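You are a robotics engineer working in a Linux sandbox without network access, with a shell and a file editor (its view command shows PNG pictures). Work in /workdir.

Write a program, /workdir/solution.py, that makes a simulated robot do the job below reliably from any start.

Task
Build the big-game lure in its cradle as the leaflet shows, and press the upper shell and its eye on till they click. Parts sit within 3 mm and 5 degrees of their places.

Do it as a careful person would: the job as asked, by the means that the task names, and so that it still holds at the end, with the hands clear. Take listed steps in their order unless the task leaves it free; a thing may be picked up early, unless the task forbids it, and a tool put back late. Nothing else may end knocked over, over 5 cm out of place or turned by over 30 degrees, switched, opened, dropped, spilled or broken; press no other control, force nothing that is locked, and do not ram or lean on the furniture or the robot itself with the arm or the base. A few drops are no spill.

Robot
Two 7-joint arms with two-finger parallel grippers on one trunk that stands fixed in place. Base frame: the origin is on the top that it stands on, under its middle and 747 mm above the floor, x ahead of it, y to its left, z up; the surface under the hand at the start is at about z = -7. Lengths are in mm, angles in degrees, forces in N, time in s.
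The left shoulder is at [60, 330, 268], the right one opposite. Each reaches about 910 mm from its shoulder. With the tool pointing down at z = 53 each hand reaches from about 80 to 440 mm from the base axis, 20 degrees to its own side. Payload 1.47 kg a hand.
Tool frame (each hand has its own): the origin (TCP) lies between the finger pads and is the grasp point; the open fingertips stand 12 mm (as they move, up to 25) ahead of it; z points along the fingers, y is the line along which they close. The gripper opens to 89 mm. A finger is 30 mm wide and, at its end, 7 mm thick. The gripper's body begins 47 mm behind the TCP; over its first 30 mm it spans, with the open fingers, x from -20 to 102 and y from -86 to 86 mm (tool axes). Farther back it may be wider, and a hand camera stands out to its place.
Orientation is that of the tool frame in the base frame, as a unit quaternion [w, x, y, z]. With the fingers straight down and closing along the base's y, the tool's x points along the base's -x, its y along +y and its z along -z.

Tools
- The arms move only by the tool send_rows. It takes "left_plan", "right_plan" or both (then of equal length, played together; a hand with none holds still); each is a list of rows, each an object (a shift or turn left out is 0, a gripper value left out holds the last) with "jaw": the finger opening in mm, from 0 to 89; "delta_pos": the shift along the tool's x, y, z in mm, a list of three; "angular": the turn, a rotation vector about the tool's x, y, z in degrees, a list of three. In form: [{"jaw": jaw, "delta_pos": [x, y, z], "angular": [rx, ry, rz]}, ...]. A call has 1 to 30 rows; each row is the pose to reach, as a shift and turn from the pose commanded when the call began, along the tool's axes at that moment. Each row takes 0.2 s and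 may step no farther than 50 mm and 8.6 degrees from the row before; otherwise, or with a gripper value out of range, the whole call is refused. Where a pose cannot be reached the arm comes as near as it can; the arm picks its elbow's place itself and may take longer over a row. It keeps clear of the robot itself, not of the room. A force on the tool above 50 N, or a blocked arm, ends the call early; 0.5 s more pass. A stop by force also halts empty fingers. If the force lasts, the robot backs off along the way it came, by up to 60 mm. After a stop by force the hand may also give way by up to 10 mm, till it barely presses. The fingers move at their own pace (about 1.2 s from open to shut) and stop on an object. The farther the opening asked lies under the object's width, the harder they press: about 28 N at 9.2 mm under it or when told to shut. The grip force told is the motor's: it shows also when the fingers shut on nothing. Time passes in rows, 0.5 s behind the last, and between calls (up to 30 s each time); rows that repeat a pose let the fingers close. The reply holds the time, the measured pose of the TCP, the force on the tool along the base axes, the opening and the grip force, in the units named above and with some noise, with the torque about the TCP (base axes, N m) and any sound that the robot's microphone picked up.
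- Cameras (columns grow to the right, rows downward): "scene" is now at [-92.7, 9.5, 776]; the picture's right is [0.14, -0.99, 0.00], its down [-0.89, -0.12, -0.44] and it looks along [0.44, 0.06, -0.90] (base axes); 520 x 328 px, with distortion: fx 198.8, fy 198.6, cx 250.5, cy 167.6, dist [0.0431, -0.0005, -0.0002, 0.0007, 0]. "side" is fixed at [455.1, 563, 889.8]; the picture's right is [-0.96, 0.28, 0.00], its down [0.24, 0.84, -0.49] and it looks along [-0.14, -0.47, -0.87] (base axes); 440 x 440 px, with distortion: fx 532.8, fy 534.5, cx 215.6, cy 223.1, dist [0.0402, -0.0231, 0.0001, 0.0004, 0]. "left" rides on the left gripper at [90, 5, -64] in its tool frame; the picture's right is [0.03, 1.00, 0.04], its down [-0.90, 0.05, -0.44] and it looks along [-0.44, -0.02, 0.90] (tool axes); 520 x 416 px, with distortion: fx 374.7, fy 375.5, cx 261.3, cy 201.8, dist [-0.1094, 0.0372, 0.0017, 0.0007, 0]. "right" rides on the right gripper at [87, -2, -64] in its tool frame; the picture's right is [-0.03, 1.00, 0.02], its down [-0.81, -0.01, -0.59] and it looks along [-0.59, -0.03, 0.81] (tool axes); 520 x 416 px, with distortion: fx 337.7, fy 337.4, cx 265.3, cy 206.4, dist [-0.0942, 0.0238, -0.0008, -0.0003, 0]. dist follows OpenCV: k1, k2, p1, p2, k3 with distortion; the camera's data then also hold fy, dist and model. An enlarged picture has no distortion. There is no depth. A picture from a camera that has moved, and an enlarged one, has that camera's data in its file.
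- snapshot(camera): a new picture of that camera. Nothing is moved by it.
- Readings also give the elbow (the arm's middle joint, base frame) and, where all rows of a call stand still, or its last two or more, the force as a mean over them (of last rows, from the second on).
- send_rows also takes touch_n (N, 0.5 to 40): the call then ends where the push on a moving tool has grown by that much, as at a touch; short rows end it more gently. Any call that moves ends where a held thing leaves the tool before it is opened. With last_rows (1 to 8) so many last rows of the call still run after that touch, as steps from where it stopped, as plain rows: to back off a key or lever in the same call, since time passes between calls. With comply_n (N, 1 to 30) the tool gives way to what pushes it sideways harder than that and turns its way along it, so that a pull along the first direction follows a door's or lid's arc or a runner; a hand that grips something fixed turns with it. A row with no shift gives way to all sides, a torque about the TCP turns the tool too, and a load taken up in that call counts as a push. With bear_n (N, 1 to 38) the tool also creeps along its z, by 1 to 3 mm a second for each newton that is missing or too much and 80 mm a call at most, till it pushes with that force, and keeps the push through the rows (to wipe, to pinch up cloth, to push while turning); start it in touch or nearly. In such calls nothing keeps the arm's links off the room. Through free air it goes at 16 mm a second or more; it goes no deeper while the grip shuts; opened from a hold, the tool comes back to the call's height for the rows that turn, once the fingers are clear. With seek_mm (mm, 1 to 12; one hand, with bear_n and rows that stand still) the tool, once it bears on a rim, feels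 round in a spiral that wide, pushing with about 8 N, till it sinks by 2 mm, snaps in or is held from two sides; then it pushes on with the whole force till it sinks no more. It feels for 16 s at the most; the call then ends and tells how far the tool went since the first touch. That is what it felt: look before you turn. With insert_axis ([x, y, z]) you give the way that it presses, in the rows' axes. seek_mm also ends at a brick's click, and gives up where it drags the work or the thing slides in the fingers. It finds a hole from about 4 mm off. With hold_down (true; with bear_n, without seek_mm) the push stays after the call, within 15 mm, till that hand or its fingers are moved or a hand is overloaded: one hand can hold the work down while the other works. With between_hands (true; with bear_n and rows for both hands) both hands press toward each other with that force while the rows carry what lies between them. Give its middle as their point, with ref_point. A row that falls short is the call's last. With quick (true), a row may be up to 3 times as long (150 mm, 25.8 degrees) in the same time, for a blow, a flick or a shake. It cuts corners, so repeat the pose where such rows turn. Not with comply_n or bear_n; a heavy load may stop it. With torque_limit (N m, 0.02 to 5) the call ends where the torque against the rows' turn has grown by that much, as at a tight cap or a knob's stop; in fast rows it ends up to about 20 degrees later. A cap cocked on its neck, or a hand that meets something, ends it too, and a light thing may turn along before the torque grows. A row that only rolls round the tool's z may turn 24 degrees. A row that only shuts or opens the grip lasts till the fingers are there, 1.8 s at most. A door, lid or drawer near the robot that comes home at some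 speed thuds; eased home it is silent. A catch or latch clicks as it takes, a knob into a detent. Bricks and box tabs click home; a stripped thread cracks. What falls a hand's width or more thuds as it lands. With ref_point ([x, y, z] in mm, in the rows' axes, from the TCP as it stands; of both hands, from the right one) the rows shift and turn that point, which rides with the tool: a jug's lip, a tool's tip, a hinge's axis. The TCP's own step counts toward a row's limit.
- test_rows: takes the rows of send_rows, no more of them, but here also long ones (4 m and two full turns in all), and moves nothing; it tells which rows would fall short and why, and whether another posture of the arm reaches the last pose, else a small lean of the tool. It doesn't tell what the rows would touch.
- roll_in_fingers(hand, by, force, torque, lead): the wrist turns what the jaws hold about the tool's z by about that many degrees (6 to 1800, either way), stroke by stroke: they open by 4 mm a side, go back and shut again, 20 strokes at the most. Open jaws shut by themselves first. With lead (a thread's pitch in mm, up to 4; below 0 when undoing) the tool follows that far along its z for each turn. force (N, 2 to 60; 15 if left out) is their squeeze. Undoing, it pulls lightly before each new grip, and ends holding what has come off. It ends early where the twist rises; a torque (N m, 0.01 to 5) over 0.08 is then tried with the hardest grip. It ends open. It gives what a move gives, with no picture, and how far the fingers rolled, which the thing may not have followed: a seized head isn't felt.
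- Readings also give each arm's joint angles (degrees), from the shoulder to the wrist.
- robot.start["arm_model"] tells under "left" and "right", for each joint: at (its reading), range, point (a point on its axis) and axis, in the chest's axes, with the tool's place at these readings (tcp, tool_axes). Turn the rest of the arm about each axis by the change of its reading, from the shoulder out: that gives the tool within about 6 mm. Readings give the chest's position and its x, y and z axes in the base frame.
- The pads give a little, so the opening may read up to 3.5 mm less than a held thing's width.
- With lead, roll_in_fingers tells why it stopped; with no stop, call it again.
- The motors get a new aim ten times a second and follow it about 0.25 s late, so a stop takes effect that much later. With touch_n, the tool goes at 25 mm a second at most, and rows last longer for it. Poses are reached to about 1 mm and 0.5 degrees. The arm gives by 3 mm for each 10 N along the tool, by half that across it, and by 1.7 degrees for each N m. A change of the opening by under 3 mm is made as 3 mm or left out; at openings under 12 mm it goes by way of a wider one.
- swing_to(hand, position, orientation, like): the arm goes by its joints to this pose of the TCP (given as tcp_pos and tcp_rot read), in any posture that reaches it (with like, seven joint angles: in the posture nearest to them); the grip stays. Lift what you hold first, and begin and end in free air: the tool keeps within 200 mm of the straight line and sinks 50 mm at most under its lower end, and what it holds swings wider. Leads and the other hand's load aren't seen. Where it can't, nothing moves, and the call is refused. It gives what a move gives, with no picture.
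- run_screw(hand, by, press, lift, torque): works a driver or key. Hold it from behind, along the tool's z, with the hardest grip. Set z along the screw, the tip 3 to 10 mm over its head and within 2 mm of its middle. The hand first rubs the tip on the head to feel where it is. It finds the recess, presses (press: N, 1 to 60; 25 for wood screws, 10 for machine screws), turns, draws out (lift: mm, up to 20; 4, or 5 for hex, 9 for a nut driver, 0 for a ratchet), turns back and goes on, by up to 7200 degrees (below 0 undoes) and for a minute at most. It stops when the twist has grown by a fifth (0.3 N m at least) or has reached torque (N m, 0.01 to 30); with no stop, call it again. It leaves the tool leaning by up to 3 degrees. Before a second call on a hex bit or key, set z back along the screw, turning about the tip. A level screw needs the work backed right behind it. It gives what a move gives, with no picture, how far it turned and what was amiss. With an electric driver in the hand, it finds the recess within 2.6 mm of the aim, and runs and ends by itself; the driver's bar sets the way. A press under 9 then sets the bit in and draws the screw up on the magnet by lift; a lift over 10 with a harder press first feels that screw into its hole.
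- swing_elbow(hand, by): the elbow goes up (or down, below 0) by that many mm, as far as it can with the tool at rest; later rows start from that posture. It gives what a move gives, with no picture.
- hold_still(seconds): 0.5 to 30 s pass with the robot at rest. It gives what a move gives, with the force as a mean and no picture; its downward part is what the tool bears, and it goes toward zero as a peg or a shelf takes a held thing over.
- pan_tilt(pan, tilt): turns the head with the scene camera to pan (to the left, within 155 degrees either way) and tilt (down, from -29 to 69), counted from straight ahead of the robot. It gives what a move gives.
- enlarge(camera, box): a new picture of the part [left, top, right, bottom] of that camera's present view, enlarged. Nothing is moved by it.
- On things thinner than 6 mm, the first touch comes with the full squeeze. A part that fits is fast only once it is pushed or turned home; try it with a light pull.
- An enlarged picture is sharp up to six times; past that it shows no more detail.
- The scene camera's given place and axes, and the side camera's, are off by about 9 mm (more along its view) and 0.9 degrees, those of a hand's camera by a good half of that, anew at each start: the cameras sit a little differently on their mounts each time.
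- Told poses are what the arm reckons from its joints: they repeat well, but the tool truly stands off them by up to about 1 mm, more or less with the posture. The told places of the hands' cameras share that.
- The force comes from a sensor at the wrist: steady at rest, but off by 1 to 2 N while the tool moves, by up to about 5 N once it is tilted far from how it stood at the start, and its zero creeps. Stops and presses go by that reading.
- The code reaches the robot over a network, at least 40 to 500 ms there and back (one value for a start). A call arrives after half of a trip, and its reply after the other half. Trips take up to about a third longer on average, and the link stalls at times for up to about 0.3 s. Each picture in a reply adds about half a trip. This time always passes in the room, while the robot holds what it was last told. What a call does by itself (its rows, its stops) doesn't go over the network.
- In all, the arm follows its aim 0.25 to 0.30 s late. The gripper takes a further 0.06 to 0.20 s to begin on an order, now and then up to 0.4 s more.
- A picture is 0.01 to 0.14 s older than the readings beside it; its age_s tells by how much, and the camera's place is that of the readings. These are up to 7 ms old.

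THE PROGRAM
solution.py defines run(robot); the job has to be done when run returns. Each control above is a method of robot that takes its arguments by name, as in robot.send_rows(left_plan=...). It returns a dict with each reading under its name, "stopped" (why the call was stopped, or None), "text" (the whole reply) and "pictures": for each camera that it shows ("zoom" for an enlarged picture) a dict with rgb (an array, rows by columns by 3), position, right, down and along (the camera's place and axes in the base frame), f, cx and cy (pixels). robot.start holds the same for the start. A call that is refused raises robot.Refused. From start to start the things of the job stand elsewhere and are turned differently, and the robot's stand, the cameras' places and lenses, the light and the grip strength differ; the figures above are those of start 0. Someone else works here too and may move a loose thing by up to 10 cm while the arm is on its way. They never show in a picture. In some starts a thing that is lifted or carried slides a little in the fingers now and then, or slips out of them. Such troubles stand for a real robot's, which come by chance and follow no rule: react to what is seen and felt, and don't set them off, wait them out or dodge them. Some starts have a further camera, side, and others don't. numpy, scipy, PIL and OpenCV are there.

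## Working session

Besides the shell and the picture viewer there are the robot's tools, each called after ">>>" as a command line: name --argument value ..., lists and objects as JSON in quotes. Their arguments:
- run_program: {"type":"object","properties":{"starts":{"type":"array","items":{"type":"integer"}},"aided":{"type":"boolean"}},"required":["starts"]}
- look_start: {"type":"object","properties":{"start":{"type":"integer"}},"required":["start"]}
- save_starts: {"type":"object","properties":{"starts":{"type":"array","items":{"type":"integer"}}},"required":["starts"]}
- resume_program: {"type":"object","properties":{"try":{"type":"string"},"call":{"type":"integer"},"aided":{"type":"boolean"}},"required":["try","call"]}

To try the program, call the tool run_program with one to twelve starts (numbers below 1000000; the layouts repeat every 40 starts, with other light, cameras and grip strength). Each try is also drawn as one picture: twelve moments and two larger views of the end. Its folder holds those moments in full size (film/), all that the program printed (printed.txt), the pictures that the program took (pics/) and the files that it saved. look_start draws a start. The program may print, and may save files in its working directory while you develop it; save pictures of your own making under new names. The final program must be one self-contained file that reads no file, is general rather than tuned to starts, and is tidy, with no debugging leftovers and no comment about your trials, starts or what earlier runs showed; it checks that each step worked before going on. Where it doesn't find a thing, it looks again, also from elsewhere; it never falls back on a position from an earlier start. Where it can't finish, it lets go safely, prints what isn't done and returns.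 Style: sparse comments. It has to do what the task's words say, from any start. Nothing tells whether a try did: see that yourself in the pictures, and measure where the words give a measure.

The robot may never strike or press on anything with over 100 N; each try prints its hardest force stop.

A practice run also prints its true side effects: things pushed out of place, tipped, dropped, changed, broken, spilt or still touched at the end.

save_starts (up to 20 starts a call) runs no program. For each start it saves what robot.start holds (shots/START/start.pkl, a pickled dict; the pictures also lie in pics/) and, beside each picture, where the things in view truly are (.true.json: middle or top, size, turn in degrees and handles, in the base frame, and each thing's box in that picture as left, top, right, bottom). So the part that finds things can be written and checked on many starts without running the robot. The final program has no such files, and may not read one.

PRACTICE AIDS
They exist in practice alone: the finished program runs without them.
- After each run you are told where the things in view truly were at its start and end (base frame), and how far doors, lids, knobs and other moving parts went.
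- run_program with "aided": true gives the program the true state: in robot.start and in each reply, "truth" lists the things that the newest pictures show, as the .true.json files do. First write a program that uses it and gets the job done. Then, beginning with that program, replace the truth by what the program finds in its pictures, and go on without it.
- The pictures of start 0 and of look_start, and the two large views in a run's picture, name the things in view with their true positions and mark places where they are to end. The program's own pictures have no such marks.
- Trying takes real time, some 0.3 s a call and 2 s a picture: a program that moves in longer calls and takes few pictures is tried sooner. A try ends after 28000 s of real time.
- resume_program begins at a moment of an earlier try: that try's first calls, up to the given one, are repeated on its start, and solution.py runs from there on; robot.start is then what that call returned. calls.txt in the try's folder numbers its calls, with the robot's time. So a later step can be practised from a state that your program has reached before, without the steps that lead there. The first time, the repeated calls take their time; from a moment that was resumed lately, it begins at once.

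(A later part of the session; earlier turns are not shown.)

```bash
cd /workdir && cat src/d_3job.py
```

```text
# ---------------------------------------------------------------- the job

Step = namedtuple("Step", "name kind x y z yaw entry")
# entry: how far above its place a part first meets what guides it
STEPS = ([Step("lower shell", "lower shell", 0, 0, 0, 0, 10.0)]
         + [Step(f"{kind} at {x} mm", kind, x, y, SHELL_FLOOR, yaw, 8.7 if kind == "hanger" else 10.7)
            for kind, x, y, yaw in SOCKETS]
         + [Step("lip", "lip", *apply(LIP_SLOT, [-8.3, 0, 0]), heading(LIP_SLOT[:3, 0]), 13.6),
            Step("upper shell", "upper shell", 0, 0, 0, 0, 13.6), Step("eye", "eye", *STUD, SHELL_HEIGHT, 0, 4.0)])
SNAP_ON = ("upper shell", "eye")
FREE_SPOTS = [(x, -54) for x in (-110, -70, -25, 115)] + [(x, 38) for x in (-110, -70, 110)]
CARRY_HEIGHT = 76.0
# shifts in x and y and turns by which a part is rubbed over the mouth of its guide
RINGS = [(*point[:2], 0) for radius, count in ((0.8, 6), (1.6, 10)) for point in circle(radius, count=count)]
ACROSS = [(0, 0.7 * k, 0) for k in (1, 0, -1, -2, -1, 0, 1, 2, 3)]
TWISTS = [(0, 0, 3 * k) for k in (1, 0, -1, -2, 0, 1, 2, 3, 0, -2, -3)]


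def around(centre, radius):
    return circle(radius, *centre, 12)


def rescaled(pose, view, scale):
    """Where a part of nominal size would look as one of that scale does at the pose."""
    return shift(*((pose[:3, 3] - view.eye) * (1 / scale - 1))) @ pose


def cheapest_first(options):
    return [option for _, option in sorted(options, key=lambda entry: entry[0])]


class Bench:
    """What is known of the work place, and the arms' moves and looks in it. One arm works at a time."""

    def __init__(self, robot):
        self.robot = robot
        self.left, self.right = self.arms = Arm(robot, "left"), Arm(robot, "right")
        self.arm = self.room = self.cradle = self.lure = self.held = None
        self.scale, self.shapes, self.table = 1.0, make_shapes(1.0), -5.0
        self.loose, self.built, self.ground = [], [], NOTHING
        self.tables, self.last_seen, self.variety = {}, {}, cycle((0, 0, 20, -20, 35, -10, -35))

    # what stands where

    def place_of(self, step):
        return shift(*np.multiply((step.x, step.y, step.z), self.scale)) @ turn(z=step.yaw)

    def part(self, kind, pose):
        return Part(kind, self.shapes[kind], pose)

    def in_place(self, step):
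        return self.part(step.kind, self.lure @ self.place_of(step))

    def fixed_parts(self):
        return [self.part("cradle", self.cradle)] + [self.in_place(step) for step in self.built]

    def topmost(self):
        """The cradle or shell that the next part goes onto."""
        return [part for part in self.fixed_parts() if part.shape.large][-1]

    def level_at(self, point):
        """About how high a loose part rests there."""
        spot = apply(inv(self.cradle), point)[:2] / self.scale
        return self.table + (CRADLE_HEIGHT + 3 if ((spot > CRADLE_TOP[0]) & (spot < CRADLE_TOP[1])).all() else 6)

    def load(self):
        """Points of the held part, in the tool frame."""
        return self.held.cloud()[::7] if self.held else NOTHING

    def raised(self, pose, load=NOTHING):
        return shift(z=max(0, self.table + CARRY_HEIGHT - lowest(pose, load))) @ pose

    # moving

    def try_swings(self, route):
        """Goes along the route by the joints, in as few swings as keep clear; tells whether it could."""
        arm, joints, stops = self.arm, self.arm.joints, []
        while route:
            ways = ((k, np.linspace(joints, arm.posture(route[k]), 25)) for k in reversed(range(min(len(route), 5))))
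            k = next((k for k, way in ways if self.room.clears(arm, way, self.load(), self.table + 68)), None)
            if k is None:
                log('no swing')
                return False
            stops.append(route[k])
            joints, route = arm.posture(route[k]), route[k + 1:]
        return all(arm.swing(pose) for pose in stops)

    def try_move(self, goal, jaw=None):
        """Goes through free air, by rows where the elbow stays up and clear, else by swings; tells whether it could."""
        arm, start, load = self.arm, self.arm.pose, self.load()
        route = self.room.route(arm, start, goal, load)
        postures = arm.track(route)
        foreseeable = np.abs(postures[:, 2]).max() < 65
        by_rows = ((foreseeable or self.room.is_roomy(arm)) and self.room.clears(arm, postures, load, self.table)
                   and arm.can_follow(route))
        drift_allowed = np.clip(self.room.wall_gap(*arm.chain(postures[-1])) / 3, 10, 60)
        if not (by_rows and foreseeable and arm.elbow_drift(postures[-1]) < drift_allowed) and self.try_swings(route):
            if jaw is not None:
                arm.set_jaw(jaw)
            return True
        if not by_rows or arm.pose is not start:
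            log('no move', goal, by_rows)
            return False
        arm.follow(route, 25 if self.held else 40, jaw)
        return True

    def aloft(self, bearings):
        """Easy poses high over the work, toward the bearings; the best come first."""
        options = []
        for (k, bearing), radius in product(enumerate(bearings), (250, 310, 370, 430)):
            pose = shift(*self.arm.shoulder[:2]) @ turn(z=bearing) @ shift(radius, 0, 305) @ facing_down(0)
            options.append((2.5 * k + radius / 40 + self.room.cost(self.arm, pose, self.load()), pose))
        return cheapest_first(options)[:8]

    def move(self, *goals, jaw=None):
        """Goes to the first of the goals to which there is a way, if need be by way of a pose high up."""
        def reach(poses):
            return any(self.try_move(pose, jaw) for pose in poses)

        if not (reach(goals) or any(reach(self.aloft([self.arm.bearing(end)])) and reach(goals)
                                    for end in (self.arm.pose, goals[0]))):
            raise Trouble(f"the {self.arm.side} arm finds no way")

    def park(self):
        arm, outward = self.arm, 1 if self.arm is self.left else -1
        bearing = 0.0 if arm is self.left else -25.0
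        if self.cradle is not None:
            bearing = outward * max(outward * bearing, outward * arm.bearing(self.cradle) + (70 if arm is self.left else 85))
        self.move(*self.aloft(bearing - outward * np.arange(0, 40, 10)))

    def arm_for(self, spot):
        return min(self.arms, key=lambda arm: norm(arm.shoulder[:2] - spot[:2]) - 60 * (arm is self.arm))

    def use(self, arm):
        if self.arm not in (None, arm):
            self.park()
        self.arm = arm
        if arm in self.tables:
            lift = shift(z=self.tables[arm] - self.table)
            self.table, self.cradle, self.lure = self.tables[arm], lift @ self.cradle, lift @ self.lure

    def touch(self, spot, doubt):
        """Sets the shut fingertips on the spot; gives the height at which they meet it."""
        arm, options = self.arm, []
        for yaw in (0, 30, -30, 60, -60, 120, -120, 180):
            pose = shift(*spot) @ shift(z=tip_reach(0)) @ facing_down(tool_yaw(arm.pose) + yaw)
            options.append((round(max(self.room.cost(arm, pose), self.room.cost(arm, self.raised(pose)))), pose))
        tool = cheapest_first(options)[0]
        self.move(self.raised(tool), jaw=0)
        arm.set_jaw(0)
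        if arm.follow([shift(z=doubt) @ tool], 3, touch_n=6) or not arm.follow([shift(z=-doubt) @ tool], 0.6, touch_n=4):
            raise Trouble("the fingertips did not meet the work where it was seen")
        return arm.pose[2, 3] - tip_reach(0)

    # looking

    def look(self, points, tiles=1):
        view = self.arm.look(points, tiles)
        view.blockers.append((Room.STAND, self.room.leaflet))
        return view

    def look_from(self, points, distance, yaws, lean=0.0, tiles=1):
        """Goes to a pose that has the camera about at that distance, lean and one of the yaws, and looks."""
        options = []
        for yaw, more_yaw, more_lean, farther in product(yaws, (0, -20, 20, -50, 50), (0, -12, 12, 24), (0, -30, 50)):
            pose = self.arm.aimed(points.mean(0), distance + farther, yaw + more_yaw, lean + more_lean)
            pose = self.raised(pose, self.load())
            liking = abs(more_yaw) / 15 + abs(more_lean) / 10 + abs(farther) / 40
            options.append((liking + self.room.cost(self.arm, pose, self.load()), pose))
        poses = cheapest_first(option for option in options if option[0] < 30)
        if any(self.try_move(pose, None if self.held or distance < 185 else 89) for pose in poses[:4] + poses[4:60:7]):
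            return self.look(points, tiles)
        raise Trouble(f"the {self.arm.side} arm finds no place to look from")

    def scene_view(self, points):
        lens = self.robot.snapshot(camera="scene")["pictures"]["scene"]
        return View(enlarged(self.robot, "scene", lens, camera_pose(lens), points, 2))

    def find_room(self):
        self.robot.pan_tilt(pan=0, tilt=60)
        self.room = Room(self.scene_view(around([300, 0, 0], 1100)), self.table)
        log('room', self.room.leaflet, self.room.walls.ravel(), self.room.walls @ [60, 330, 0, 1])

    def clear_view(self):
        """Takes both hands up, over the leaflet's height, and aside."""
        self.find_room()
        for self.arm in self.arms:
            self.try_move(shift(z=max(0, 315 - self.arm.pose[2, 3])) @ self.arm.pose)
        for self.arm in self.arms:
            with suppress(Trouble):
                self.park()
        self.find_room()
        for self.arm in self.arms:
            self.park()

    def find_cradle(self):
        shape = self.shapes["cradle"]
        for pan, y in ((0, 0), (-20, -250), (20, 250)):
            self.robot.pan_tilt(pan=pan, tilt=60)
            view = self.scene_view(grid((40, 640), (y - 450, y + 420), [0]))
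            middle, poses = shift(250, y - 50, self.table + CRADLE_HEIGHT), []
            for size in (0.93, 0.965, 1, 1.035, 1.07):
                poses += match(shape, round_about(rescaled(middle, view, size), 2), view, 240, 2.2, keep=2)
            pose, share = best_fit(shape, poses, [view], [20, 20, 20, 0.7, 0.7, 3], reaches=(8, 6, 4, 3, 2, 1.5))
            log('scene', share, view=view)
            if share > 0.6:
                self.cradle = shift(*view.on_level(pose[:3, 3] - view.eye, middle[2, 3])) @ turn(z=heading(pose[:3, 0]))
                return
        raise Trouble("the cradle is not to be seen")

    def calibrate(self, arm):
        """Finds the hand camera's true place, the cradle and the lure's size from several views of the cradle."""
        self.use(arm)
        shape, sightings, first = self.shapes["cradle"], [], self.cradle
        scale_sigma = 0.001 if self.tables else 0.05
        for roll, lean, distance in ((0, 5, 280), (60, -12, 200), (135, 20, 400), (115, -10, 200), (-70, 30, 190),
                                     (-130, -5, 330), (-30, 0, 240), (30, 20, 350), (90, 5, 260), (-90, 5, 230)):
            try:
                view = self.look_from(apply(self.cradle, grid((-135, 135), (-50, 50), [0])), distance,
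                                      [arm.bearing(self.cradle) + roll], lean)
            except Trouble:
                continue
            poses = [rescaled(self.cradle, view, size) @ turn(z=yaw)
                     for size in (1, 0.94, 0.97, 1.03, 1.06) for yaw in (-2, -1, 0, 1, 2)]
            pose, share = best_fit(shape, match(shape, poses, view, 45, 1.2), [view], [10, 10, 10, 0.7, 0.7, 3],
                                   reaches=(4, 3, 2, 1.2, 0.8, 0.6))
            log('cal', roll, share, when=share < 0.8)
            if share > 0.55:
                sightings.append((view, pose))
                _, self.cradle, _, slack = solve_mount(shape, sightings, scale_sigma)
            if share <= 0.55 or slack > 1.5:
                self.find_work()
                sightings = []
            if len(sightings) == 6:
                break
        if len(sightings) < 4:
            raise Trouble(f"the {arm.side} camera's views of the cradle disagree")
        error, self.cradle, size, slack = solve_mount(shape, sightings, scale_sigma, self.touch(self.cradle[:3, 3], 8))
        log('calibrated', error, self.cradle, size * self.scale, slack)
        if not self.tables and norm((self.cradle - first)[:2, 3]) < 40:
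            self.room.move_by((self.cradle - first)[:3, 3])
        arm.mount_error = error
        self.scale *= size
        self.shapes = make_shapes(self.scale)
        self.table = self.tables[arm] = self.cradle[2, 3] - CRADLE_HEIGHT * self.scale
        self.lure = self.cradle @ shift(z=SHELL_HEIGHT * self.scale)
        arm.follow([self.raised(arm.pose)])

    def shift_work(self, pose):
        change = pose @ inv(self.topmost().pose)
        if not self.built or norm((change @ self.cradle - self.cradle)[:3, 3]) > 4:
            self.cradle = change @ self.cradle
        if self.lure is not None:
            self.lure = change @ self.lure

    def find_work(self):
        """Looks for the cradle with what is built in it, which is not where it was."""
        top = self.topmost()
        for roll in (0, 70, -70):
            view = self.look_from(around(top.centre, 230), 380, [self.arm.bearing(top.pose) + roll], 10, 2)
            held = [self.part(self.held.kind, view.tool @ self.held.pose)] if self.held else []
            poses = [found for size in ((1,) if self.tables else (1, 0.94, 0.97, 1.03, 1.06)) for found in match(
                top.shape, round_about(rescaled(top.pose, view, size), 2), view, 160, 1.8, keep=2)]
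            pose, share = best_fit(top.shape, poses, [view], [10, 10, 5, 0.3, 0.3, 3], reaches=(4, 3, 2, 1, 0.6),
                                   blockers=solids_of(held, True))
            log('find_work', share, view=view)
            if share > 0.55:
                spot = view.on_level(pose[:3, 3] - view.eye, top.pose[2, 3])
                return self.shift_work(shift(*spot) @ turn(z=heading(pose[:3, 0])))
        raise Trouble(f"the {top.kind} is not to be seen")

    def sight_work(self, view, others=()):
        """Corrects the lure's pose by the view; tells whether it was there."""
        top = self.topmost()
        inside = [part for part in self.fixed_parts() if not part.shape.large and top.kind == "lower shell"]
        blockers = solids_of([*inside, *others], True)
        poses = [top.pose] + match(top.shape, [top.pose @ turn(z=yaw) for yaw in (0, -1, 1)], view, 6, 0.7, 1, blockers)
        pose, share = best_fit(top.shape, poses, [view], [2, 2, 1, 0.2, 0.2, 1], blockers=blockers)
        log('work', share, inv(top.pose) @ pose, view=view, parts=[top, *inside, *others], scale=self.scale)
        if share > 0.45:
            self.shift_work(levelled(pose))
        return share > 0.45

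    def take_stock(self, view, found):
        """Joins the parts found in the view with those known; of each thing the best reading stays."""
        known = list(self.loose)
        for part in known:
            blockers = solids_of([other for other in known if not coincide(part, other, view)], True)
            found[part] = 0.5
            if view.shows(part.cloud()[::9], blockers).mean() > 0.8:
                pose, found[part] = relocate(part, [view], blockers)
                part.pose = pose if found[part] > 0.62 else part.pose
        self.loose = []
        for part in sorted(found, key=found.get, reverse=True):
            if found[part] < 0.45:
                self.last_seen[part.kind] = part.centre
            elif not any(coincide(part, other, view) for other in self.loose):
                self.loose.append(part)

    def survey(self, spot, yaw, kinds, thorough):
        self.use(self.arm_for(spot))
        view = self.look_from(around([*spot, self.table], 260), 380, [yaw], tiles=3)
        log('survey', spot, yaw, view=view, scale=self.scale, table=self.table, side=self.arm.side, leaflet=self.room.leaflet, parts=self.fixed_parts())
        if "shell" in kinds[0]:
            found = [find_shell(kind, self.shapes[kind], view, self.table + 7) for kind in self.lacking(kinds)]
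            self.take_stock(view, {part: share for part, share in found if share > 0.6})
        else:
            known = [part for part in self.loose if part.shape.large] + self.fixed_parts()
            self.take_stock(view, find_fittings(self.shapes, view, self.table, self.level_at, known, self.lacking(kinds) if thorough else []))
        self.ground = np.r_[self.ground[~view.shows(self.ground)], raised_ground(view, self.table, self.loose)]
        log('loose', [(p.kind[:3] + 'L' * p.lying.item(), *p.centre.round().astype(int).tolist()) for p in self.loose])

    def forget(self, part):
        self.loose.remove(part)
        self.last_seen[part.kind] = part.centre

    def lacking(self, kinds):
        todo = [step.kind for step in STEPS if step not in self.built]
        return [kind for kind in kinds if todo.count(kind) > sum(part.kind == kind for part in self.loose)]

    def search(self, kinds, fewest=0, most=12):
        """Looks, from one place after another, till the parts of these kinds that are still needed are found."""
        x, y = self.cradle[:2, 3]
        side = 1 if "shell" in kinds[0] else -1
        beside = (x + 10, y + 275 * side)
        spots = [(beside, 0), (beside, 75), (beside, -75), ((x, y), 0), ((x + 100, y + 380 * side), 0),
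                 ((x - 70, y + 400 * side), 0), ((x - 70, y), 60), ((x, y - 275 * side), 0), ((x + 130, y + 150 * side), 0)]
        if kinds[0] in self.last_seen:
            near = self.last_seen[kinds[0]][:2]
            spots = [(near, 0), (near, 90), spots[0], (near, -90)] + spots[1:]
        for count, (spot, yaw) in enumerate(spots[:most]):
            one_will_do = count > 1 and len(kinds) == 1 and any(part.kind in kinds for part in self.loose)
            if count >= fewest and (one_will_do or not self.lacking(kinds)):
                return
            with suppress(Trouble):
                self.survey(np.array(spot), yaw + next(self.variety), kinds, count > 0 or kinds[0] in self.last_seen)
```

```bash
cd /workdir && cat src/d_4job.py; cat src/dev.py src/x1.py
```

```text
class Job(Bench):
    def __init__(self, robot):
        super().__init__(robot)
        self.tried, self.origin = [], None

    # planning

    def obstacles(self, part):
        """Points of the other parts, and of the surfaces that the fingertips may come close to."""
        slab = grid(*(np.arange(low, high + 1, 5) for low, high in CRADLE_TOP.T), (0, -7, -14)) * self.scale
        fixed = self.fixed_parts()
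        others = [other for other in self.loose if other is not part] + [p for p in fixed if "shell" not in p.kind]
        surfaces = [self.ground, apply(self.cradle, slab)] + [p.cloud() for p in fixed if "shell" in p.kind]
        return np.concatenate([other.cloud() for other in others]), np.concatenate(surfaces)

    def gap(self, pose, opening, obstacles):
        things, surfaces = (hand_gap(pose, opening, points) for points in obstacles)
        table = apply(pose, np.concatenate([grid(*box) for box in hand_boxes(opening)]))[:, 2].min() - self.table
        return min(things, 3.5 + min(surfaces, table), 5.5 + 3 * min(surfaces, table))

    def pose_cost(self, arm, pose, width, obstacles, load):
        reach = max(self.room.cost(arm, pose), self.room.cost(arm, self.raised(pose, load)))
        gap = self.gap(pose, width + 6, obstacles) if reach < 70 else 0
        return reach + min(max(0, (5 - gap) / 1.2) ** 2, 100) + 30 * (gap < 0)

    def distrust(self, part, grip):
        """The extra cost of a part, and of a grip on it, that did not work before."""
        return sum(2 + 3 * (norm(rotvec(inv(plan.grip.tool) @ grip.tool)) < 4)
                   for plan in self.tried if norm(plan.part.centre - part.centre) < 8)

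    def free_places(self, part, grip):
        """Poses on the cradle's margin at which the part can be let go."""
        others = [other.cloud()[::3, :2] for other in self.loose + self.fixed_parts() if other is not part]
        taken, places = KDTree(np.concatenate(others)), []
        for spot in FREE_SPOTS:
            for place in round_about(shift(*np.multiply(spot, self.scale)), 30):
                points = apply(place @ grip.rest, part.shape.cloud[::3])
                low = points[points[:, 2] < 1.5, :2] / self.scale
                if ((low > CRADLE_TOP[0]).all() and (low < CRADLE_TOP[1]).all()
                        and taken.query(apply(self.cradle, points)[:, :2])[0].min() > 4):
                    places.append(self.cradle @ place @ grip.release)
        return places

    def plans_with(self, arm, part, grip, step, near):
        """For one grip: the easiest way to put the part down, with the easiest way to take it from each side."""
        load, obstacles = apply(inv(grip.tool), part.shape.cloud[::7]), self.obstacles(part)

        def costs(poses, held=grip):
            tools = [pose @ held.tool for pose in poses]
            return np.array([self.pose_cost(arm, tool, held.width, obstacles, load) for tool in tools])

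        poses = likenesses(part)
        picks = costs(poses)
        if picks.min() > 70:
            return []
        goals = likenesses(self.in_place(step)) if grip.rest is None else self.free_places(part, grip)
        if not goals:
            return []
        puts = costs(goals)
        if part.lying and grip.rest is grip.release:
            easiest = puts.argsort()[:20]
            goals, later = [goals[k] for k in easiest], [held for held in righting_grips(part, self.scale) if not held.cost]
            puts = puts[easiest] + [min((costs(likenesses(self.part(part.kind, goal)), held).min() for held in later), default=0) for goal in goals]
        if near is not None:
            picks += [min(3, norm(rotvec(inv(near) @ pose @ grip.tool)) / 12) for pose in poses]
        best = [side[picks[side].argmin()] for side in np.array_split(range(len(poses)), min(3, len(poses)))]
        return [Plan(picks[k] + puts.min(), arm, part, grip, poses[k] @ grip.tool, goals[puts.argmin()]) for k in best]

    def plans(self, arms, parts, step, near=None):
        """Ways to bring one of the parts to its place, or to a free spot first; the easiest come first."""
        options, ready = [], []
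        for arm, part in product(arms, parts):
            for grip in grips_for(part, self.scale):
                extra = 8 * part.lying + 20 * (arm is not self.arm_for(part.centre)) * (len(arms) > 1)
                options.append((grip.cost + self.distrust(part, grip) + extra, arm, part, grip))
        for least, arm, part, grip in sorted(options, key=lambda option: option[0]):
            while ready and ready[0].cost <= least + 1:
                yield ready.pop(0)
            ready += [plan._replace(cost=plan.cost + least) for plan in self.plans_with(arm, part, grip, step, near)]
            ready.sort(key=lambda plan: plan.cost)
        yield from ready

    def choose(self, arms, parts, step, near=None):
        """The easiest plan that the arm can follow, and the pose above the part."""
        for plan in islice(self.plans(arms, parts, step, near), 60):
            if plan.cost > 70 + self.distrust(plan.part, plan.grip):
                log('plan cost', plan.cost)
                break
            self.use(plan.arm)
            load, put = apply(inv(plan.grip.tool), plan.part.shape.cloud[::7]), plan.goal @ plan.grip.tool
            above, across = self.raised(plan.tool, load), self.raised(put, load)
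            way = self.room.route(plan.arm, plan.arm.pose, above) + [plan.tool, above]
            if plan.arm.can_follow(way + self.room.route(plan.arm, above, across, load) + [put]):
                log('plan', step.name, plan.arm.side, plan.cost, 'tool', plan.tool, 'grip', plan.grip.tool, 'put', put)
                return plan, above
        raise Trouble(f"there is no way to take the {step.kind}")

    def widest_opening(self, pose, part, width):
        obstacles = self.obstacles(part)
        least = min(4.0, self.gap(pose, width + 6, obstacles) - 0.3)
        return next(width + more for more in (16, 12, 9, 6) if self.gap(pose, width + more, obstacles) >= least)

    # taking

    def examine(self, part, views):
        """Measures the part and its neighbours in close views."""
        near = [other for other in self.loose + self.fixed_parts()[1:] if other is not part
                and norm(other.centre - part.centre) < 40 + part.shape.radius + other.shape.radius]
        fixed = [other for other in near if other not in self.loose]
        pose, share = surest(relocate(part, views, solids_of(group, True)) for group in (near, fixed))
        if share < 0.8 and not part.shape.large:
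            pixel, level = views[-1].project(part.centre), part.cloud()[:, 2].min()
            readings = [(-merit, other) for leaning in (False, True)
                        for other, merit in readings_at(pixel, part.kind, part.shape, views[-1], level, near, leaning)]
            fits = [relocate(other, views, solids_of(near, True)) for other in cheapest_first(readings)[:5]]
            pose, share = surest([(pose, share)] + [(other, merit - 0.08) for other, merit in fits])
        log('examine', part.kind, share, pose, 'moved', apply(pose, part.shape.centre) - part.centre, 'foot', apply(pose, part.shape.cloud)[:, 2].min() - self.table, view=views[-1], parts=[part, *near], scale=self.scale)
        if share < (0.62 if part.kind in ROUND else 0.52):
            self.forget(part)
            raise Trouble(f"the {part.kind} is not where it was")
        part.pose = pose
        for other in near:
            if other in self.loose and len(views) > 1 and not other.shape.large:
                pose, share = relocate(other, views, solids_of([part] + [rest for rest in near if rest is not other]))
                if share > 0.6:
                    other.pose = pose
                if coincide(part, other, views[-1]) and not part.shape.large:
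                    self.forget(other)

    def approach(self, step):
        """Picks a part for the step, measures it from two sides and gives the plan, with the hand above it."""
        self.search([step.kind])
        parts = [part for part in self.loose if part.kind == step.kind]
        if not parts:
            raise Trouble(f"no {step.kind} is to be seen")
        plan, above = self.choose(self.arms, parts, step)
        part = plan.part
        radius, distance, tiles = (125, 260, 2) if part.shape.large else (part.shape.radius + 28, 180, 1)
        try:
            yaws = [tool_yaw(above) + side * 80 for side in (-1, 1)]
            aside = self.look_from(around(part.centre, radius), distance, yaws, tiles=tiles)
            self.examine(part, [aside])
            for _ in range(3):
                self.move(above, jaw=self.widest_opening(plan.tool, part, plan.grip.width))
                self.examine(part, [aside, self.look(around(part.centre, radius), tiles)])
                plan, above = self.choose([self.arm], [part], step, plan.tool)
                if norm(rotvec(inv(self.arm.pose) @ above)) < 25:
                    break
        finally:
            self.tried.append(plan)
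        self.move(above, jaw=self.widest_opening(plan.tool, part, plan.grip.width))
        return plan

    def take(self, plan):
        """Grips the part and lifts it."""
        arm, part, above, width = self.arm, plan.part, self.arm.aim, plan.grip.width
        opening = self.widest_opening(plan.tool, part, width)
        way_in = shift(*(40 * unit(UP - plan.tool[2, 1] * plan.tool[:3, 1]))) @ plan.tool
        self.forget(part)
        arm.follow([way_in], jaw=opening)
        if arm.follow([plan.tool], 3, touch_n=6) and norm((arm.pose - plan.tool)[:3, 3]) > 3:
            raise Trouble(f"the fingers met something above the {part.kind}")
        arm.set_jaw(0)
        log('gripped', arm.opening, width, 'from', opening, 'off', inv(plan.tool) @ arm.pose, arm.force)
        if not -(10 if part.shape.large else 3.6) < arm.opening - width < 3 or arm.opening < 1.2:
            arm.set_jaw(opening)
            raise Trouble(f"the fingers missed the {part.kind}")
        self.origin = plan.tool @ inv(plan.grip.tool)
        x, _, z = apply(inv(arm.pose), plan.tool[:3, 3])
        self.held = self.part(part.kind, shift(x, 0, z) @ inv(plan.grip.tool))
        arm.follow([way_in, above], 12)

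    # putting

    def sight_line(self):
        """The way from the camera to the near side of the held part, in the tool frame."""
        sights = self.held.cloud() - (self.arm.mount @ self.arm.mount_error)[:3, 3]
        return unit(sights[norm(sights) < np.percentile(norm(sights), 20 if self.held.kind == "lip" else 80)].mean(0))

    def sight_held(self, view):
        """Corrects the held part's pose in the hand by the view, in case it has slid."""
        held, shape = self.held, self.held.shape
        pose, across, pads = view.tool @ held.pose, view.tool[:3, 1], apply(view.tool, [0, 0, 18])
        sight = view.tool[:3, :3] @ self.sight_line()
        axes = np.c_[np.cross(across, sight), across, sight]
        sigmas = [2, 1, 2 if shape.large else 0.15] + ([0.2, 0.5, 0.2] if held.kind == "lip" else [1.5] * 3)
        found, share = fit(shape, pose, [view], sigmas, axes=axes)
        pitches = np.r_[0, -6:7] * (1.5 if shape.large else 4)
        for slid in match(shape, [nudged(pose, np.r_[0, 0, 0, pitch * across], pads) for pitch in pitches], view, 16, 0.5, 2):
            slid = shift(*(sight * ((pads - apply(slid @ inv(pose), pads)) @ sight))) @ slid
            slid, more = fit(shape, slid, [view], np.multiply(sigmas, 2), (2.5, 2, 1.5, 1, 0.6, 0.4), axes)
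            if more > share + 0.12:
                found, share = slid, more
        if held.kind == "hanger":
            found, share = fit(shape, with_ring(shape, found, [view], within=40)[0], [view], sigmas, axes=axes)
        log('held', held.kind[:5], share, view.tool[:3, :3].T @ (apply(found, shape.centre) - apply(pose, shape.centre)), view.tool[:3, :3].T @ rotvec(found @ inv(pose)), 'y', apply(inv(view.tool) @ found, shape.centre)[1])
        if share < 0.4:
            log('lost', view=view, parts=[self.part(held.kind, pose)], scale=self.scale)
            raise Trouble(f"the {held.kind} is not in the hand as it should be")
        held.pose = inv(view.tool) @ found
        return self.part(held.kind, found)

    def sight(self, place):
        """Looks at the held part and its place together; tells whether the place was seen."""
        reach = self.held.shape.radius + 8
        points = np.r_[apply(self.arm.pose, around(self.held.centre, reach)), around((self.lure @ place)[:3, 3], reach + 21)]
        view = self.look(points, 1 + self.held.shape.large)
        return self.sight_work(view, [self.sight_held(view)])

    def tool_for(self, place):
        return self.lure @ place @ inv(self.held.pose)

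    def beside(self, above):
        """Poses near this one from which the camera sees the work past the held shell; the best come first."""
        top, options = self.topmost(), []
        points = apply(top.pose, top.shape.marks[::3, :3])
        for offset in grid((0, 45, -45), (-115, -90, -65, 65, 90, 115), (0, 50)):
            pose = shift(*apply(turn(z=tool_yaw(above)), offset)) @ above
            seen = self.arm.would_see(pose, points, solids_of([self.part(self.held.kind, pose @ self.held.pose)], True))
            options.append((self.room.cost(self.arm, pose, self.load()) + norm(offset) / 15 - 15 * seen.mean(), pose))
        return cheapest_first(options)[:6]

    def hover(self, place):
        """Carries the held part over its place, and on the way looks at both."""
        for _ in range(3):
            above = self.raised(self.tool_for(place), self.load())
            self.move(*self.beside(above) if self.held.shape.large else [above])
            if self.sight(place):
                return self.move(self.raised(self.tool_for(place), self.load()))
            if self.held.shape.large:
                self.set_down(self.origin)
            self.find_work()
            if not self.held:
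                break
        raise Trouble("the cradle is not where it was")

    def lower(self, tool):
        """Lowers the hand straight to a little under the pose's height, till it touches; gives the height that is left."""
        arm = self.arm
        touched = arm.follow([shift(z=tool[2, 3] - 4.5 - arm.aim[2, 3]) @ arm.aim], 1.5, touch_n=5)
        log('lowered', touched, arm.pose[2, 3] - tool[2, 3], inv(tool) @ arm.pose, arm.force)
        return arm.pose[2, 3] - tool[2, 3] if touched else None

    def feel(self, pattern):
        """Rubs the held part about under a light push; tells whether it sank into its guide."""
        arm, start = self.arm, self.arm.aim
        frame, last = levelled(start @ self.held.pose), start
        for x, y, yaw in pattern:
            pose = frame @ shift(x, y, -1.6) @ turn(z=yaw) @ inv(frame) @ start
            arm.aim, last = last, pose
            arm.confirm(pose, arm.send([pose] * 2))
            log('  feel', x, y, yaw, (arm.pose - start)[:3, 3], arm.force)
            if arm.pose[2, 3] < start[2, 3] - 1.0:
                return True
        arm.aim = last
        arm.follow([shift(z=1) @ start])
        return False

    def slide_held(self, drop):
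        """Moves the held part's pose along the camera's line of sight, so that it lies lower by about drop."""
        sight = self.sight_line()
        self.held.pose = shift(*(sight * drop / max(-self.arm.pose[2, :3] @ sight, 0.7))) @ self.held.pose

    def release(self):
        part = self.part(self.held.kind, self.arm.pose @ self.held.pose)
        self.arm.set_jaw(self.widest_opening(self.arm.pose, part, self.arm.opening))
        self.held = None
        self.arm.follow([shift(z=18) @ self.arm.aim, shift(z=18) @ self.raised(self.arm.aim)], 10)
        return part

    def insert(self, step, goal):
        arm, place, entry = self.arm, inv(self.lure) @ goal, step.entry * self.scale
        home = 3.0 if step.kind in SNAP_ON else 1.7
        for attempt in range(3):
            self.hover(place)
            if not arm.follow([shift(z=entry + 6) @ self.tool_for(place)], 5, touch_n=6):
                if not self.held.shape.large:
                    self.sight(place)
                tool = self.tool_for(place)
                arm.follow([shift(z=entry + 4) @ tool], 2, touch_n=6)
                first = left = self.lower(tool)
                for _ in range(3):
                    if left is not None and left > home:
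                        wired = step.kind == "hanger" and left < entry - 3.5
                        if not self.feel(TWISTS if wired else ACROSS if step.kind == "lip" and attempt != 1 else RINGS):
                            break
                        left = self.lower(tool)
                if left is not None and left < max(home, entry - 5 if attempt == 2 else 0, min(first - entry + 1, 5)):
                    return self.release()
                if first is not None and 1.8 < abs(first - entry) < 4.2 and step.kind in CYLINDERS:
                    self.slide_held(first - entry)
            arm.follow([self.raised(arm.aim, self.load())], 10)
        raise Trouble(f"the {step.name} does not go in")

    def set_down(self, goal):
        tool = goal @ inv(self.held.pose)
        self.move(self.raised(tool, self.load()))
        if not self.arm.follow([shift(z=7) @ tool], 4, touch_n=6):
            self.lower(tool)
        self.loose.append(self.release())

    def put_aside(self, plan):
        self.move(self.raised(plan.goal @ inv(self.held.pose), self.load()))
        with suppress(Trouble):
            self.sight_held(self.look(apply(self.arm.pose, around(self.held.centre, self.held.shape.radius + 15))))
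        self.set_down(plan.goal)
        self.loose[-1].pose = plan.goal @ inv(plan.grip.release) @ plan.grip.rest

    def press(self, step):
        """Presses the part home with the shut fingertips, till it clicks."""
        arm = self.arm
        for x, deeper in ((0, 0), (0, 2), (40, 2), (-40, 2)):
            top = (*STUD, 24.4) if step.kind == "eye" else (x, 2, SHELL_HEIGHT)
            spot = apply(self.lure, np.multiply(top, self.scale))
            before = self.touch(spot + UP, 5)
            arm.send([arm.aim] * 10, bear_n=38)
            log('bear', before - spot[2], arm.force, arm.clicked)
            if deeper and not arm.clicked:
                arm.send([arm.aim @ shift(z=deeper * k / 8) for k in range(1, 9)])
            arm.send([shift(z=0.3 * norm(arm.force) + 4) @ arm.aim] * 2)
            arm.follow([shift(z=25) @ self.raised(arm.aim)], 10)
            if arm.clicked:
                return
        self.loose.append(self.in_place(step))
        raise Trouble(f"the {step.name} does not click")

    # checking

    def seat_of(self, step, view):
        """The part's pose if the view shows it in its place."""
        part = self.in_place(step)
        shape, poses, sigmas = part.shape, [part.pose], [0.1, 0.1, 2, 0.2, 0.2, 3]
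        blockers = solids_of([self.in_place(other) for other in self.built if other is not step], True)
        if shape.large:
            poses, sigmas, blockers = poses + match(shape, poses, view, 6, 0.7), [2, 2, 2, 1, 1, 1], ()
        pose, share = best_fit(shape, poses, [view], sigmas, reaches=(3, 2, 1.5, 1, 0.6, 0.4), blockers=blockers)
        pose, clarity = with_ring(shape, pose, [view], blockers)
        off = np.abs(apply(pose, shape.cloud) - part.cloud()).max(0)
        log('CHECK', step.name, share, clarity, off, view=view, parts=[part], scale=self.scale)
        if share > 0.55 and clarity > 0.36 and norm(off[:2]) < 4 and off[2] < (4 if step.kind in SNAP_ON else 2.3):
            return pose

    def check(self, step):
        """Looks, if need be from three sides, whether the part sits in its place. If not, it counts as loose again."""
        part, views = self.in_place(step), []
        points, large = around(part.centre, part.shape.radius + 25), part.shape.large
        for sides in [(-90, 90), (-50, 130), (50, -130)] if large else [(), (-60,), (60,)]:
            yaws = [heading(part.pose[:3, 0]) + side for side in sides]
            with suppress(Trouble):
                views.append(self.look_from(points, 260 if large else 190, yaws, tiles=1 + large) if yaws else self.look(points))
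                if not large:
                    self.sight_work(views[-1], [part])
                pose = self.seat_of(step, views[-1])
                if pose is not None:
                    if large:
                        self.lure = shift(*pose[:2, 3], self.lure[2, 3]) @ turn(z=heading(pose[:3, 0]))
                    return
        part.pose, share = relocate(part, views[-2:], () if large else solids_of(self.fixed_parts(), True))
        self.last_seen[part.kind] = part.centre
        if share > 0.55:
            self.loose.append(part)
        raise Trouble(f"the {step.name} does not sit in its place")

    def inspect(self):
        """Before the lure is closed: looks whether all that is in it still sits in its place."""
        self.use(self.arm_for(self.lure[:3, 3]))
        view = self.look_from(around(self.lure[:3, 3], 130), 250, [heading(self.lure[:3, 0]) + 90 * k for k in (-1, 1)], tiles=2)
        if not self.sight_work(view):
            self.find_work()
            raise Trouble("the lure is not where it was")
        for step in [step for step in self.built[1:] if self.seat_of(step, view) is None]:
            self.built.remove(step)
            self.check(step)
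            self.built.append(step)

    # the whole

    def recover(self):
        """Lifts the hand clear and puts back what it still holds, or else sets it down where it is."""
        arm = self.arm
        for goal in (self.origin, self.origin, None):
            with suppress(Trouble, self.robot.Refused):
                if self.held:
                    arm.set_jaw(0)
                    self.last_seen[self.held.kind] = arm.pose[:3, 3]
                    if arm.opening < 1.2:
                        self.held = None
                arm.follow([self.raised(arm.aim, self.load())], 10)
                if self.held:
                    below = shift(z=self.table - lowest(arm.pose, self.load())) @ arm.pose @ self.held.pose
                    self.set_down(below if goal is None else goal)
                return

    def persist(self, action, *arguments, times=3):
        for _ in range(times - 1):
            try:
                return action(*arguments)
            except (Trouble, self.robot.Refused) as trouble:
                print(f"Trying again: {trouble}.")
                self.recover()
        return action(*arguments)

    def next_step(self):
        step = next(step for step in STEPS if step not in self.built)
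        if step.kind == "upper shell" and not any(plan.part.kind == step.kind for plan in self.tried):
            self.inspect()
        for _ in range(4):
            plan = self.approach(step)
            self.take(plan)
            if plan.grip.rest is None:
                break
            self.put_aside(plan)
        else:
            raise Trouble(f"the {step.kind} does not stay upright")
        self.arm.clicked = False
        self.insert(step, plan.goal)
        self.check(step)
        if step.kind in SNAP_ON:
            self.press(step)
        self.built.append(step)
        self.tried = []

    def build(self):
        try:
            self.persist(self.clear_view)
            self.persist(self.find_cradle)
            self.persist(self.calibrate, self.right)
            self.search(["weight", "rattle", "hanger", "lip", "eye"], 2, 4)
            self.persist(self.calibrate, self.left)
            self.search(["lower shell", "upper shell"], 1, 3)
            for _ in range(2 * len(STEPS)):
                if len(self.built) < len(STEPS):
                    self.persist(self.next_step, times=7)
        except (Trouble, self.robot.Refused) as trouble:
            print(f"Giving up: {trouble}.")
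            self.recover()
        with suppress(Trouble, self.robot.Refused):
            self.park()
        undone = [step.name for step in STEPS if step not in self.built]
        print(f"Not done: {', '.join(undone)}." if undone else "The lure is built.")


def run(robot):
    Job(robot).build()

import pickle as _pk, time as _time, builtins as _b, os as _os, zlib as _z
np.set_printoptions(suppress=True, precision=2, linewidth=200)
DUMP, SEEN, _T = [], [], [0.0]
OFFLINE = 'OFFLINE' in globals()
_LOG = None if OFFLINE else open('log.txt', 'w')
def P(pose): return '[%.2f %.2f %.2f|%.1f %.1f %.1f]' % (*pose[:3, 3], *Rotation.from_matrix(pose[:3, :3]).as_euler('xyz', degrees=True))
def log(*a, when=True, reply=None, seen=None, view=None, **kw):
    if reply is not None:
        _T[0] = reply['t']
        extra = {k: v for k, v in reply.items() if v is not None and not k.startswith(('left', 'right', 'chest', 'head')) and not k.startswith(('stops so', 'stopped in', 'hardest')) and k not in ('t', 'text', 'pictures', 'truth', 'arm_model')}
        if 'as much as was asked' in str(extra.get('stopped')): extra = {k: v for k, v in extra.items() if not k.startswith('stopped')}
        if not extra: return
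        a = ('REPLY', extra)
    if seen is not None:
        if seen[0]: seen[0].merit, seen[0].contrast, seen[0].colour = seen[1], seen[2:], np.ones(3); SEEN.append(seen[0])
        return
    if view is not None:
        if OFFLINE: return
        DUMP.append(dict(tag=a[0], t=_T[0], jpg=cv2.imencode('.jpg', np.clip(view.rgb[..., ::-1] + 0.5, 0, 255).astype(np.uint8), [1, 97, cv2.IMWRITE_JPEG_SAMPLING_FACTOR, cv2.IMWRITE_JPEG_SAMPLING_FACTOR_444])[1],
                     state={k: v for k, v in view.__dict__.items() if k not in ('rgb', 'blockers')}, blockers=[(s.corners, p) for s, p in view.blockers],
                     **{k: [(p.kind, p.pose) for p in v] if k == 'parts' else v for k, v in kw.items()}))
        a = ('  view', len(DUMP) - 1) + a
    if when:
        _b.print('%.0f' % _T[0], *[P(x) if getattr(x, 'shape', 0) == (4, 4) else '%.2f' % x if isinstance(x, (float, np.floating)) else x for x in a], file=_LOG, flush=True)
def T(robot, name): return [t for t in robot.start['truth'] if name in t['name']]
if not OFFLINE:
    _run = run
    def print(*a): _b.print(*a); log('PRINT', *a)
    CALLS = []
    class _Rec:
        def __init__(s, r): s._r, s._last = r, r.start
        def __getattr__(s, n):
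            f = getattr(s._r, n)
            if n not in ('send_rows', 'swing_to', 'swing_elbow', 'test_rows'): return f
            def g(**k):
                c = dict(name=n, args=k, before={a: b for a, b in s._last.items() if a.startswith(('left', 'right', 't')) and a not in ('text', 'truth')}); CALLS.append(c)
                try: r = f(**k)
                except s._r.Refused as e: c['refused'] = str(e); raise
                c['after'] = {a: b for a, b in r.items() if a not in ('pictures', 'truth')}
                if n != 'test_rows': s._last = r
                return r
            return g
    def run(robot):
        try: _run(_Rec(robot))
        finally: _pk.dump(DUMP, open('dump.pkl', 'wb')); _pk.dump((robot.start['arm_model'], robot.start['chest position'], CALLS), open('calls.pkl', 'wb'))

STEPS = [STEPS[k] for k in (0, 6, 9, 10, 11)]
_take, _dropped = Job.take, set()
def take(self, plan):
    _take(self, plan)
    kind = plan.part.kind
    if kind in _dropped or 'shell' in kind: return
    _dropped.add(kind)
    arm = self.arm; rng = np.random.default_rng(int(abs(arm.pose[0, 3]) * 100))
    way = (self.lure[:3, 3] - arm.pose[:3, 3]) * [1, 1, 0]; f = rng.uniform(0.15, 0.5)
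    goal = self.raised(shift(*(f * way)) @ arm.aim @ turn(x=rng.uniform(10, 25)), self.load())
    arm.follow([goal], 25); arm.set_jaw(40); self.robot.hold_still(seconds=2)
    raise Trouble('TEST DROP ' + kind)
Job.take = take
_persist = Job.persist
Job.persist = lambda self, action, *a, times=3: _persist(self, action, *a, times=min(times, 5))
_next = Job.next_step
_n = {}
def next_step(self):
    step = next(step for step in STEPS if step not in self.built); _n[step] = _n.get(step, 0) + 1
    if _n[step] == 4 and step.kind in ('hanger', 'lip'):
        print('SKIP', step.name); STEPS.remove(step); return
    _next(self)
Job.next_step = next_step
```

```bash
cd /workdir && cat off/lib.py off/t_det2.py off/show.py off/sum.py sub.py; ls runs | tail -50 | tr '\n' ' '; df -h . | tail -1
```

```text
import sys, pickle, json, glob, time
sys.path.insert(0, '/workdir')
import numpy as np, cv2
from mont import mont
src = ''.join(open(f).read() for f in ['/workdir/src/a_geo.py', '/workdir/src/b_vision.py', '/workdir/src/c_arm.py'] + sorted(glob.glob('/workdir/src/d_*.py')) + ['/workdir/src/dev.py'])
OFFLINE = True
open('/tmp/_all.py', 'w').write(src)
exec(compile(src, '/tmp/_all.py', 'exec'))
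np.set_printoptions(suppress=True, precision=2, linewidth=200)
def undump(d):
    v = View.__new__(View); v.__dict__.update(d['state']); v.rgb = np.ascontiguousarray((d['rgb'] if 'rgb' in d else cv2.imdecode(d['jpg'], 1)[..., ::-1]).astype(np.float32))
    v.blockers = [(Solid(c), p) for c, p in d['blockers']]
    return v
def load(run):
    return pickle.load(open(glob.glob(f'/workdir/runs/{run}*/dump.pkl')[0], 'rb'))
def bgr(rgb, gain=None):
    if gain is None: gain = 1.0
    return np.ascontiguousarray(np.clip(rgb[..., ::-1] * gain, 0, 255).astype(np.uint8))
def draw(im, view, shape, pose, colour=(0, 0, 255), k=1):
    rows = shape.seen_marks(pose, view)
    for p in view.project(apply(pose, rows[:, :3])):
        cv2.circle(im, tuple(np.round((p * k + (k - 1) / 2) * 16).astype(int)), 10, colour, -1, cv2.LINE_AA, 4)
def truth(start):
    return json.load(open(f'/workdir/shots/{start % 40}/pics/000_scene.true.json'))
exec(open('/workdir/off/lib.py').read())
run, lost = sys.argv[1], sys.argv[2].split(','); D = load(run)
idx = [int(a) for a in sys.argv[3:]] or [i for i, d in enumerate(D) if d['tag'] == 'survey']
for i in idx:
    d = D[i]
    if d['tag'] != 'survey': continue
    v = undump(d); S = make_shapes(d['scale']); t0 = time.time(); SEEN.clear()
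    known = [Part(k, S[k], p) for k, p in d['parts']]
    b = Bench.__new__(Bench); b.cradle, b.scale, b.table = known[0].pose, d['scale'], d['table']
    found = find_fittings(S, v, d['table'], b.level_at, known, lost)
    f = lambda p, m: f"{p.kind[:3]}({p.centre[0]:.0f},{p.centre[1]:.0f},{p.cloud()[:, 2].min() - d['table']:.0f})t{angle_between(p.pose[:3, 2], UP):.0f}" + (f"p{angle_between(p.pose[:3, 0], UP) - 90:.0f}" if p.kind not in ROUND else '') + f":{m:.2f}"
    print(i, len(found), *[f(p, m) for p, m in found.items() if p.kind in lost or m < 0.72], '| rej', *[f(p, p.merit) for p in SEEN if p not in found and p.kind in lost and p.merit > 0.5][:4], f'{time.time() - t0:.0f}s', flush=True)
exec(open('/workdir/off/lib.py').read())
run = sys.argv[1]; D = load(run); ims = []; cache = {}
for i in sys.argv[2:]:
    raw = i.endswith('r'); i = int(i.rstrip('r'))
    d = D[i]; v = undump(d); k = 640 / v.size[0]; im = cv2.resize(bgr(v.rgb), None, fx=k, fy=k, interpolation=cv2.INTER_CUBIC)
    if 'parts' in d and not raw:
        sh = cache.setdefault(round(d['scale'], 3), None) or make_shapes(d['scale']); cache[round(d['scale'], 3)] = sh
        for kind, pose in d['parts']: draw(im, v, sh[kind], pose, (255, 0, 255) if 'shell' in kind or kind == 'cradle' else (0, 255, 0), k)
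    cv2.putText(im, f"{i} {d['tag']}", (4, 16), 0, 0.55, (0, 255, 255), 1); ims.append(im)
h = max(i.shape[0] for i in ims); ims = [np.pad(i, ((0, h - i.shape[0]), (0, 0), (0, 0))) for i in ims]
n = 2 if len(ims) in (2, 4) else min(3, len(ims))
while len(ims) % n: ims.append(0 * ims[0])
cv2.imwrite('/workdir/v/show.png', np.vstack([np.hstack(ims[i:i + n]) for i in range(0, len(ims), n)]))
import sys, glob, re
for d in sorted(glob.glob(f'/workdir/runs/{sys.argv[1]}*'), key=lambda d: (d.split('_')[0], int(d.split('start')[1]))):
    o=[]; name=None; nf=0; w=['0']
    try: L=open(d+'/log.txt').read().splitlines()
    except FileNotFoundError: print(d,'no log'); continue
    for l in L:
        w=l.split()
        if len(w)<2: continue
        if w[1]=='plan' and w[2]!='cost':
            n=re.split(' (left|right) ',l.split(' ',2)[2])[0]
            if n!=name: o.append('|'+n[:2]); name=n
        if w[1]=='feel': nf+=1
        elif nf: o.append(f'f{nf}'); nf=0
        if w[1]=='lowered': o.append('%.1f'%float(w[3])+('' if w[2]=='True' else '!'))
        if w[1]=='bear': o.append('b'+w[2]+('' if w[-1]=='True' else '!'))
        if w[1]=='PRINT': o.append('<'+w[0]+' '+' '.join(w[2:]).replace('Trying again: ','')[:70]+'>')
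        if w[1] in('no','swing','swung','TEST','REFUSED'): o.append({'no':'n'+w[2][:1],'swing':'sr','swung':'sw','TEST':'T','REFUSED':'RF'}[w[1]])
        if 'find_work' in l: o.append('FW')
    s=' '.join(o); s=re.sub(r'\b(ns|nm|T|sw)( \1\b)+',lambda m:m.group(1)+'*%d'%len(m.group(0).split()),s)
    print(d.split('/')[-1], w[0]+'s', s)
import glob
def sub(old, new, count=1):
    hits=[p for p in sorted(glob.glob('/workdir/src/[a-d]_*.py'))+['/workdir/src/dev.py'] if old in open(p).read()]
    assert len(hits)==1, (hits, old)
    s=open(hits[0]).read(); assert count!=1 or s.count(old)==1, ('many', old); open(hits[0],'w').write(s.replace(old,new))
009_start9 010_start10 010_start3 010_start7 011_start10 011_start15 011_start22 011_start3 011_start35 011_start7 012_start0 012_start1 012_start13 012_start16 012_start22 012_start35 012_start5 012_start8 013_start7 014_start25 015_start0 015_start22 015_start25 015_start7 016_start4 016_start6 016_start7 016_start9 017_start1 017_start12 017_start17 017_start19 017_start2 017_start25 017_start26 017_start28 017_start3 017_start31 017_start32 017_start35 018_start28 018_start3 018_start31 019_start0 019_start2 019_start25 019_start28 019_start31 019_start33 019_start35 /dev/vda        252G  4.6G   77G   6% /
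```

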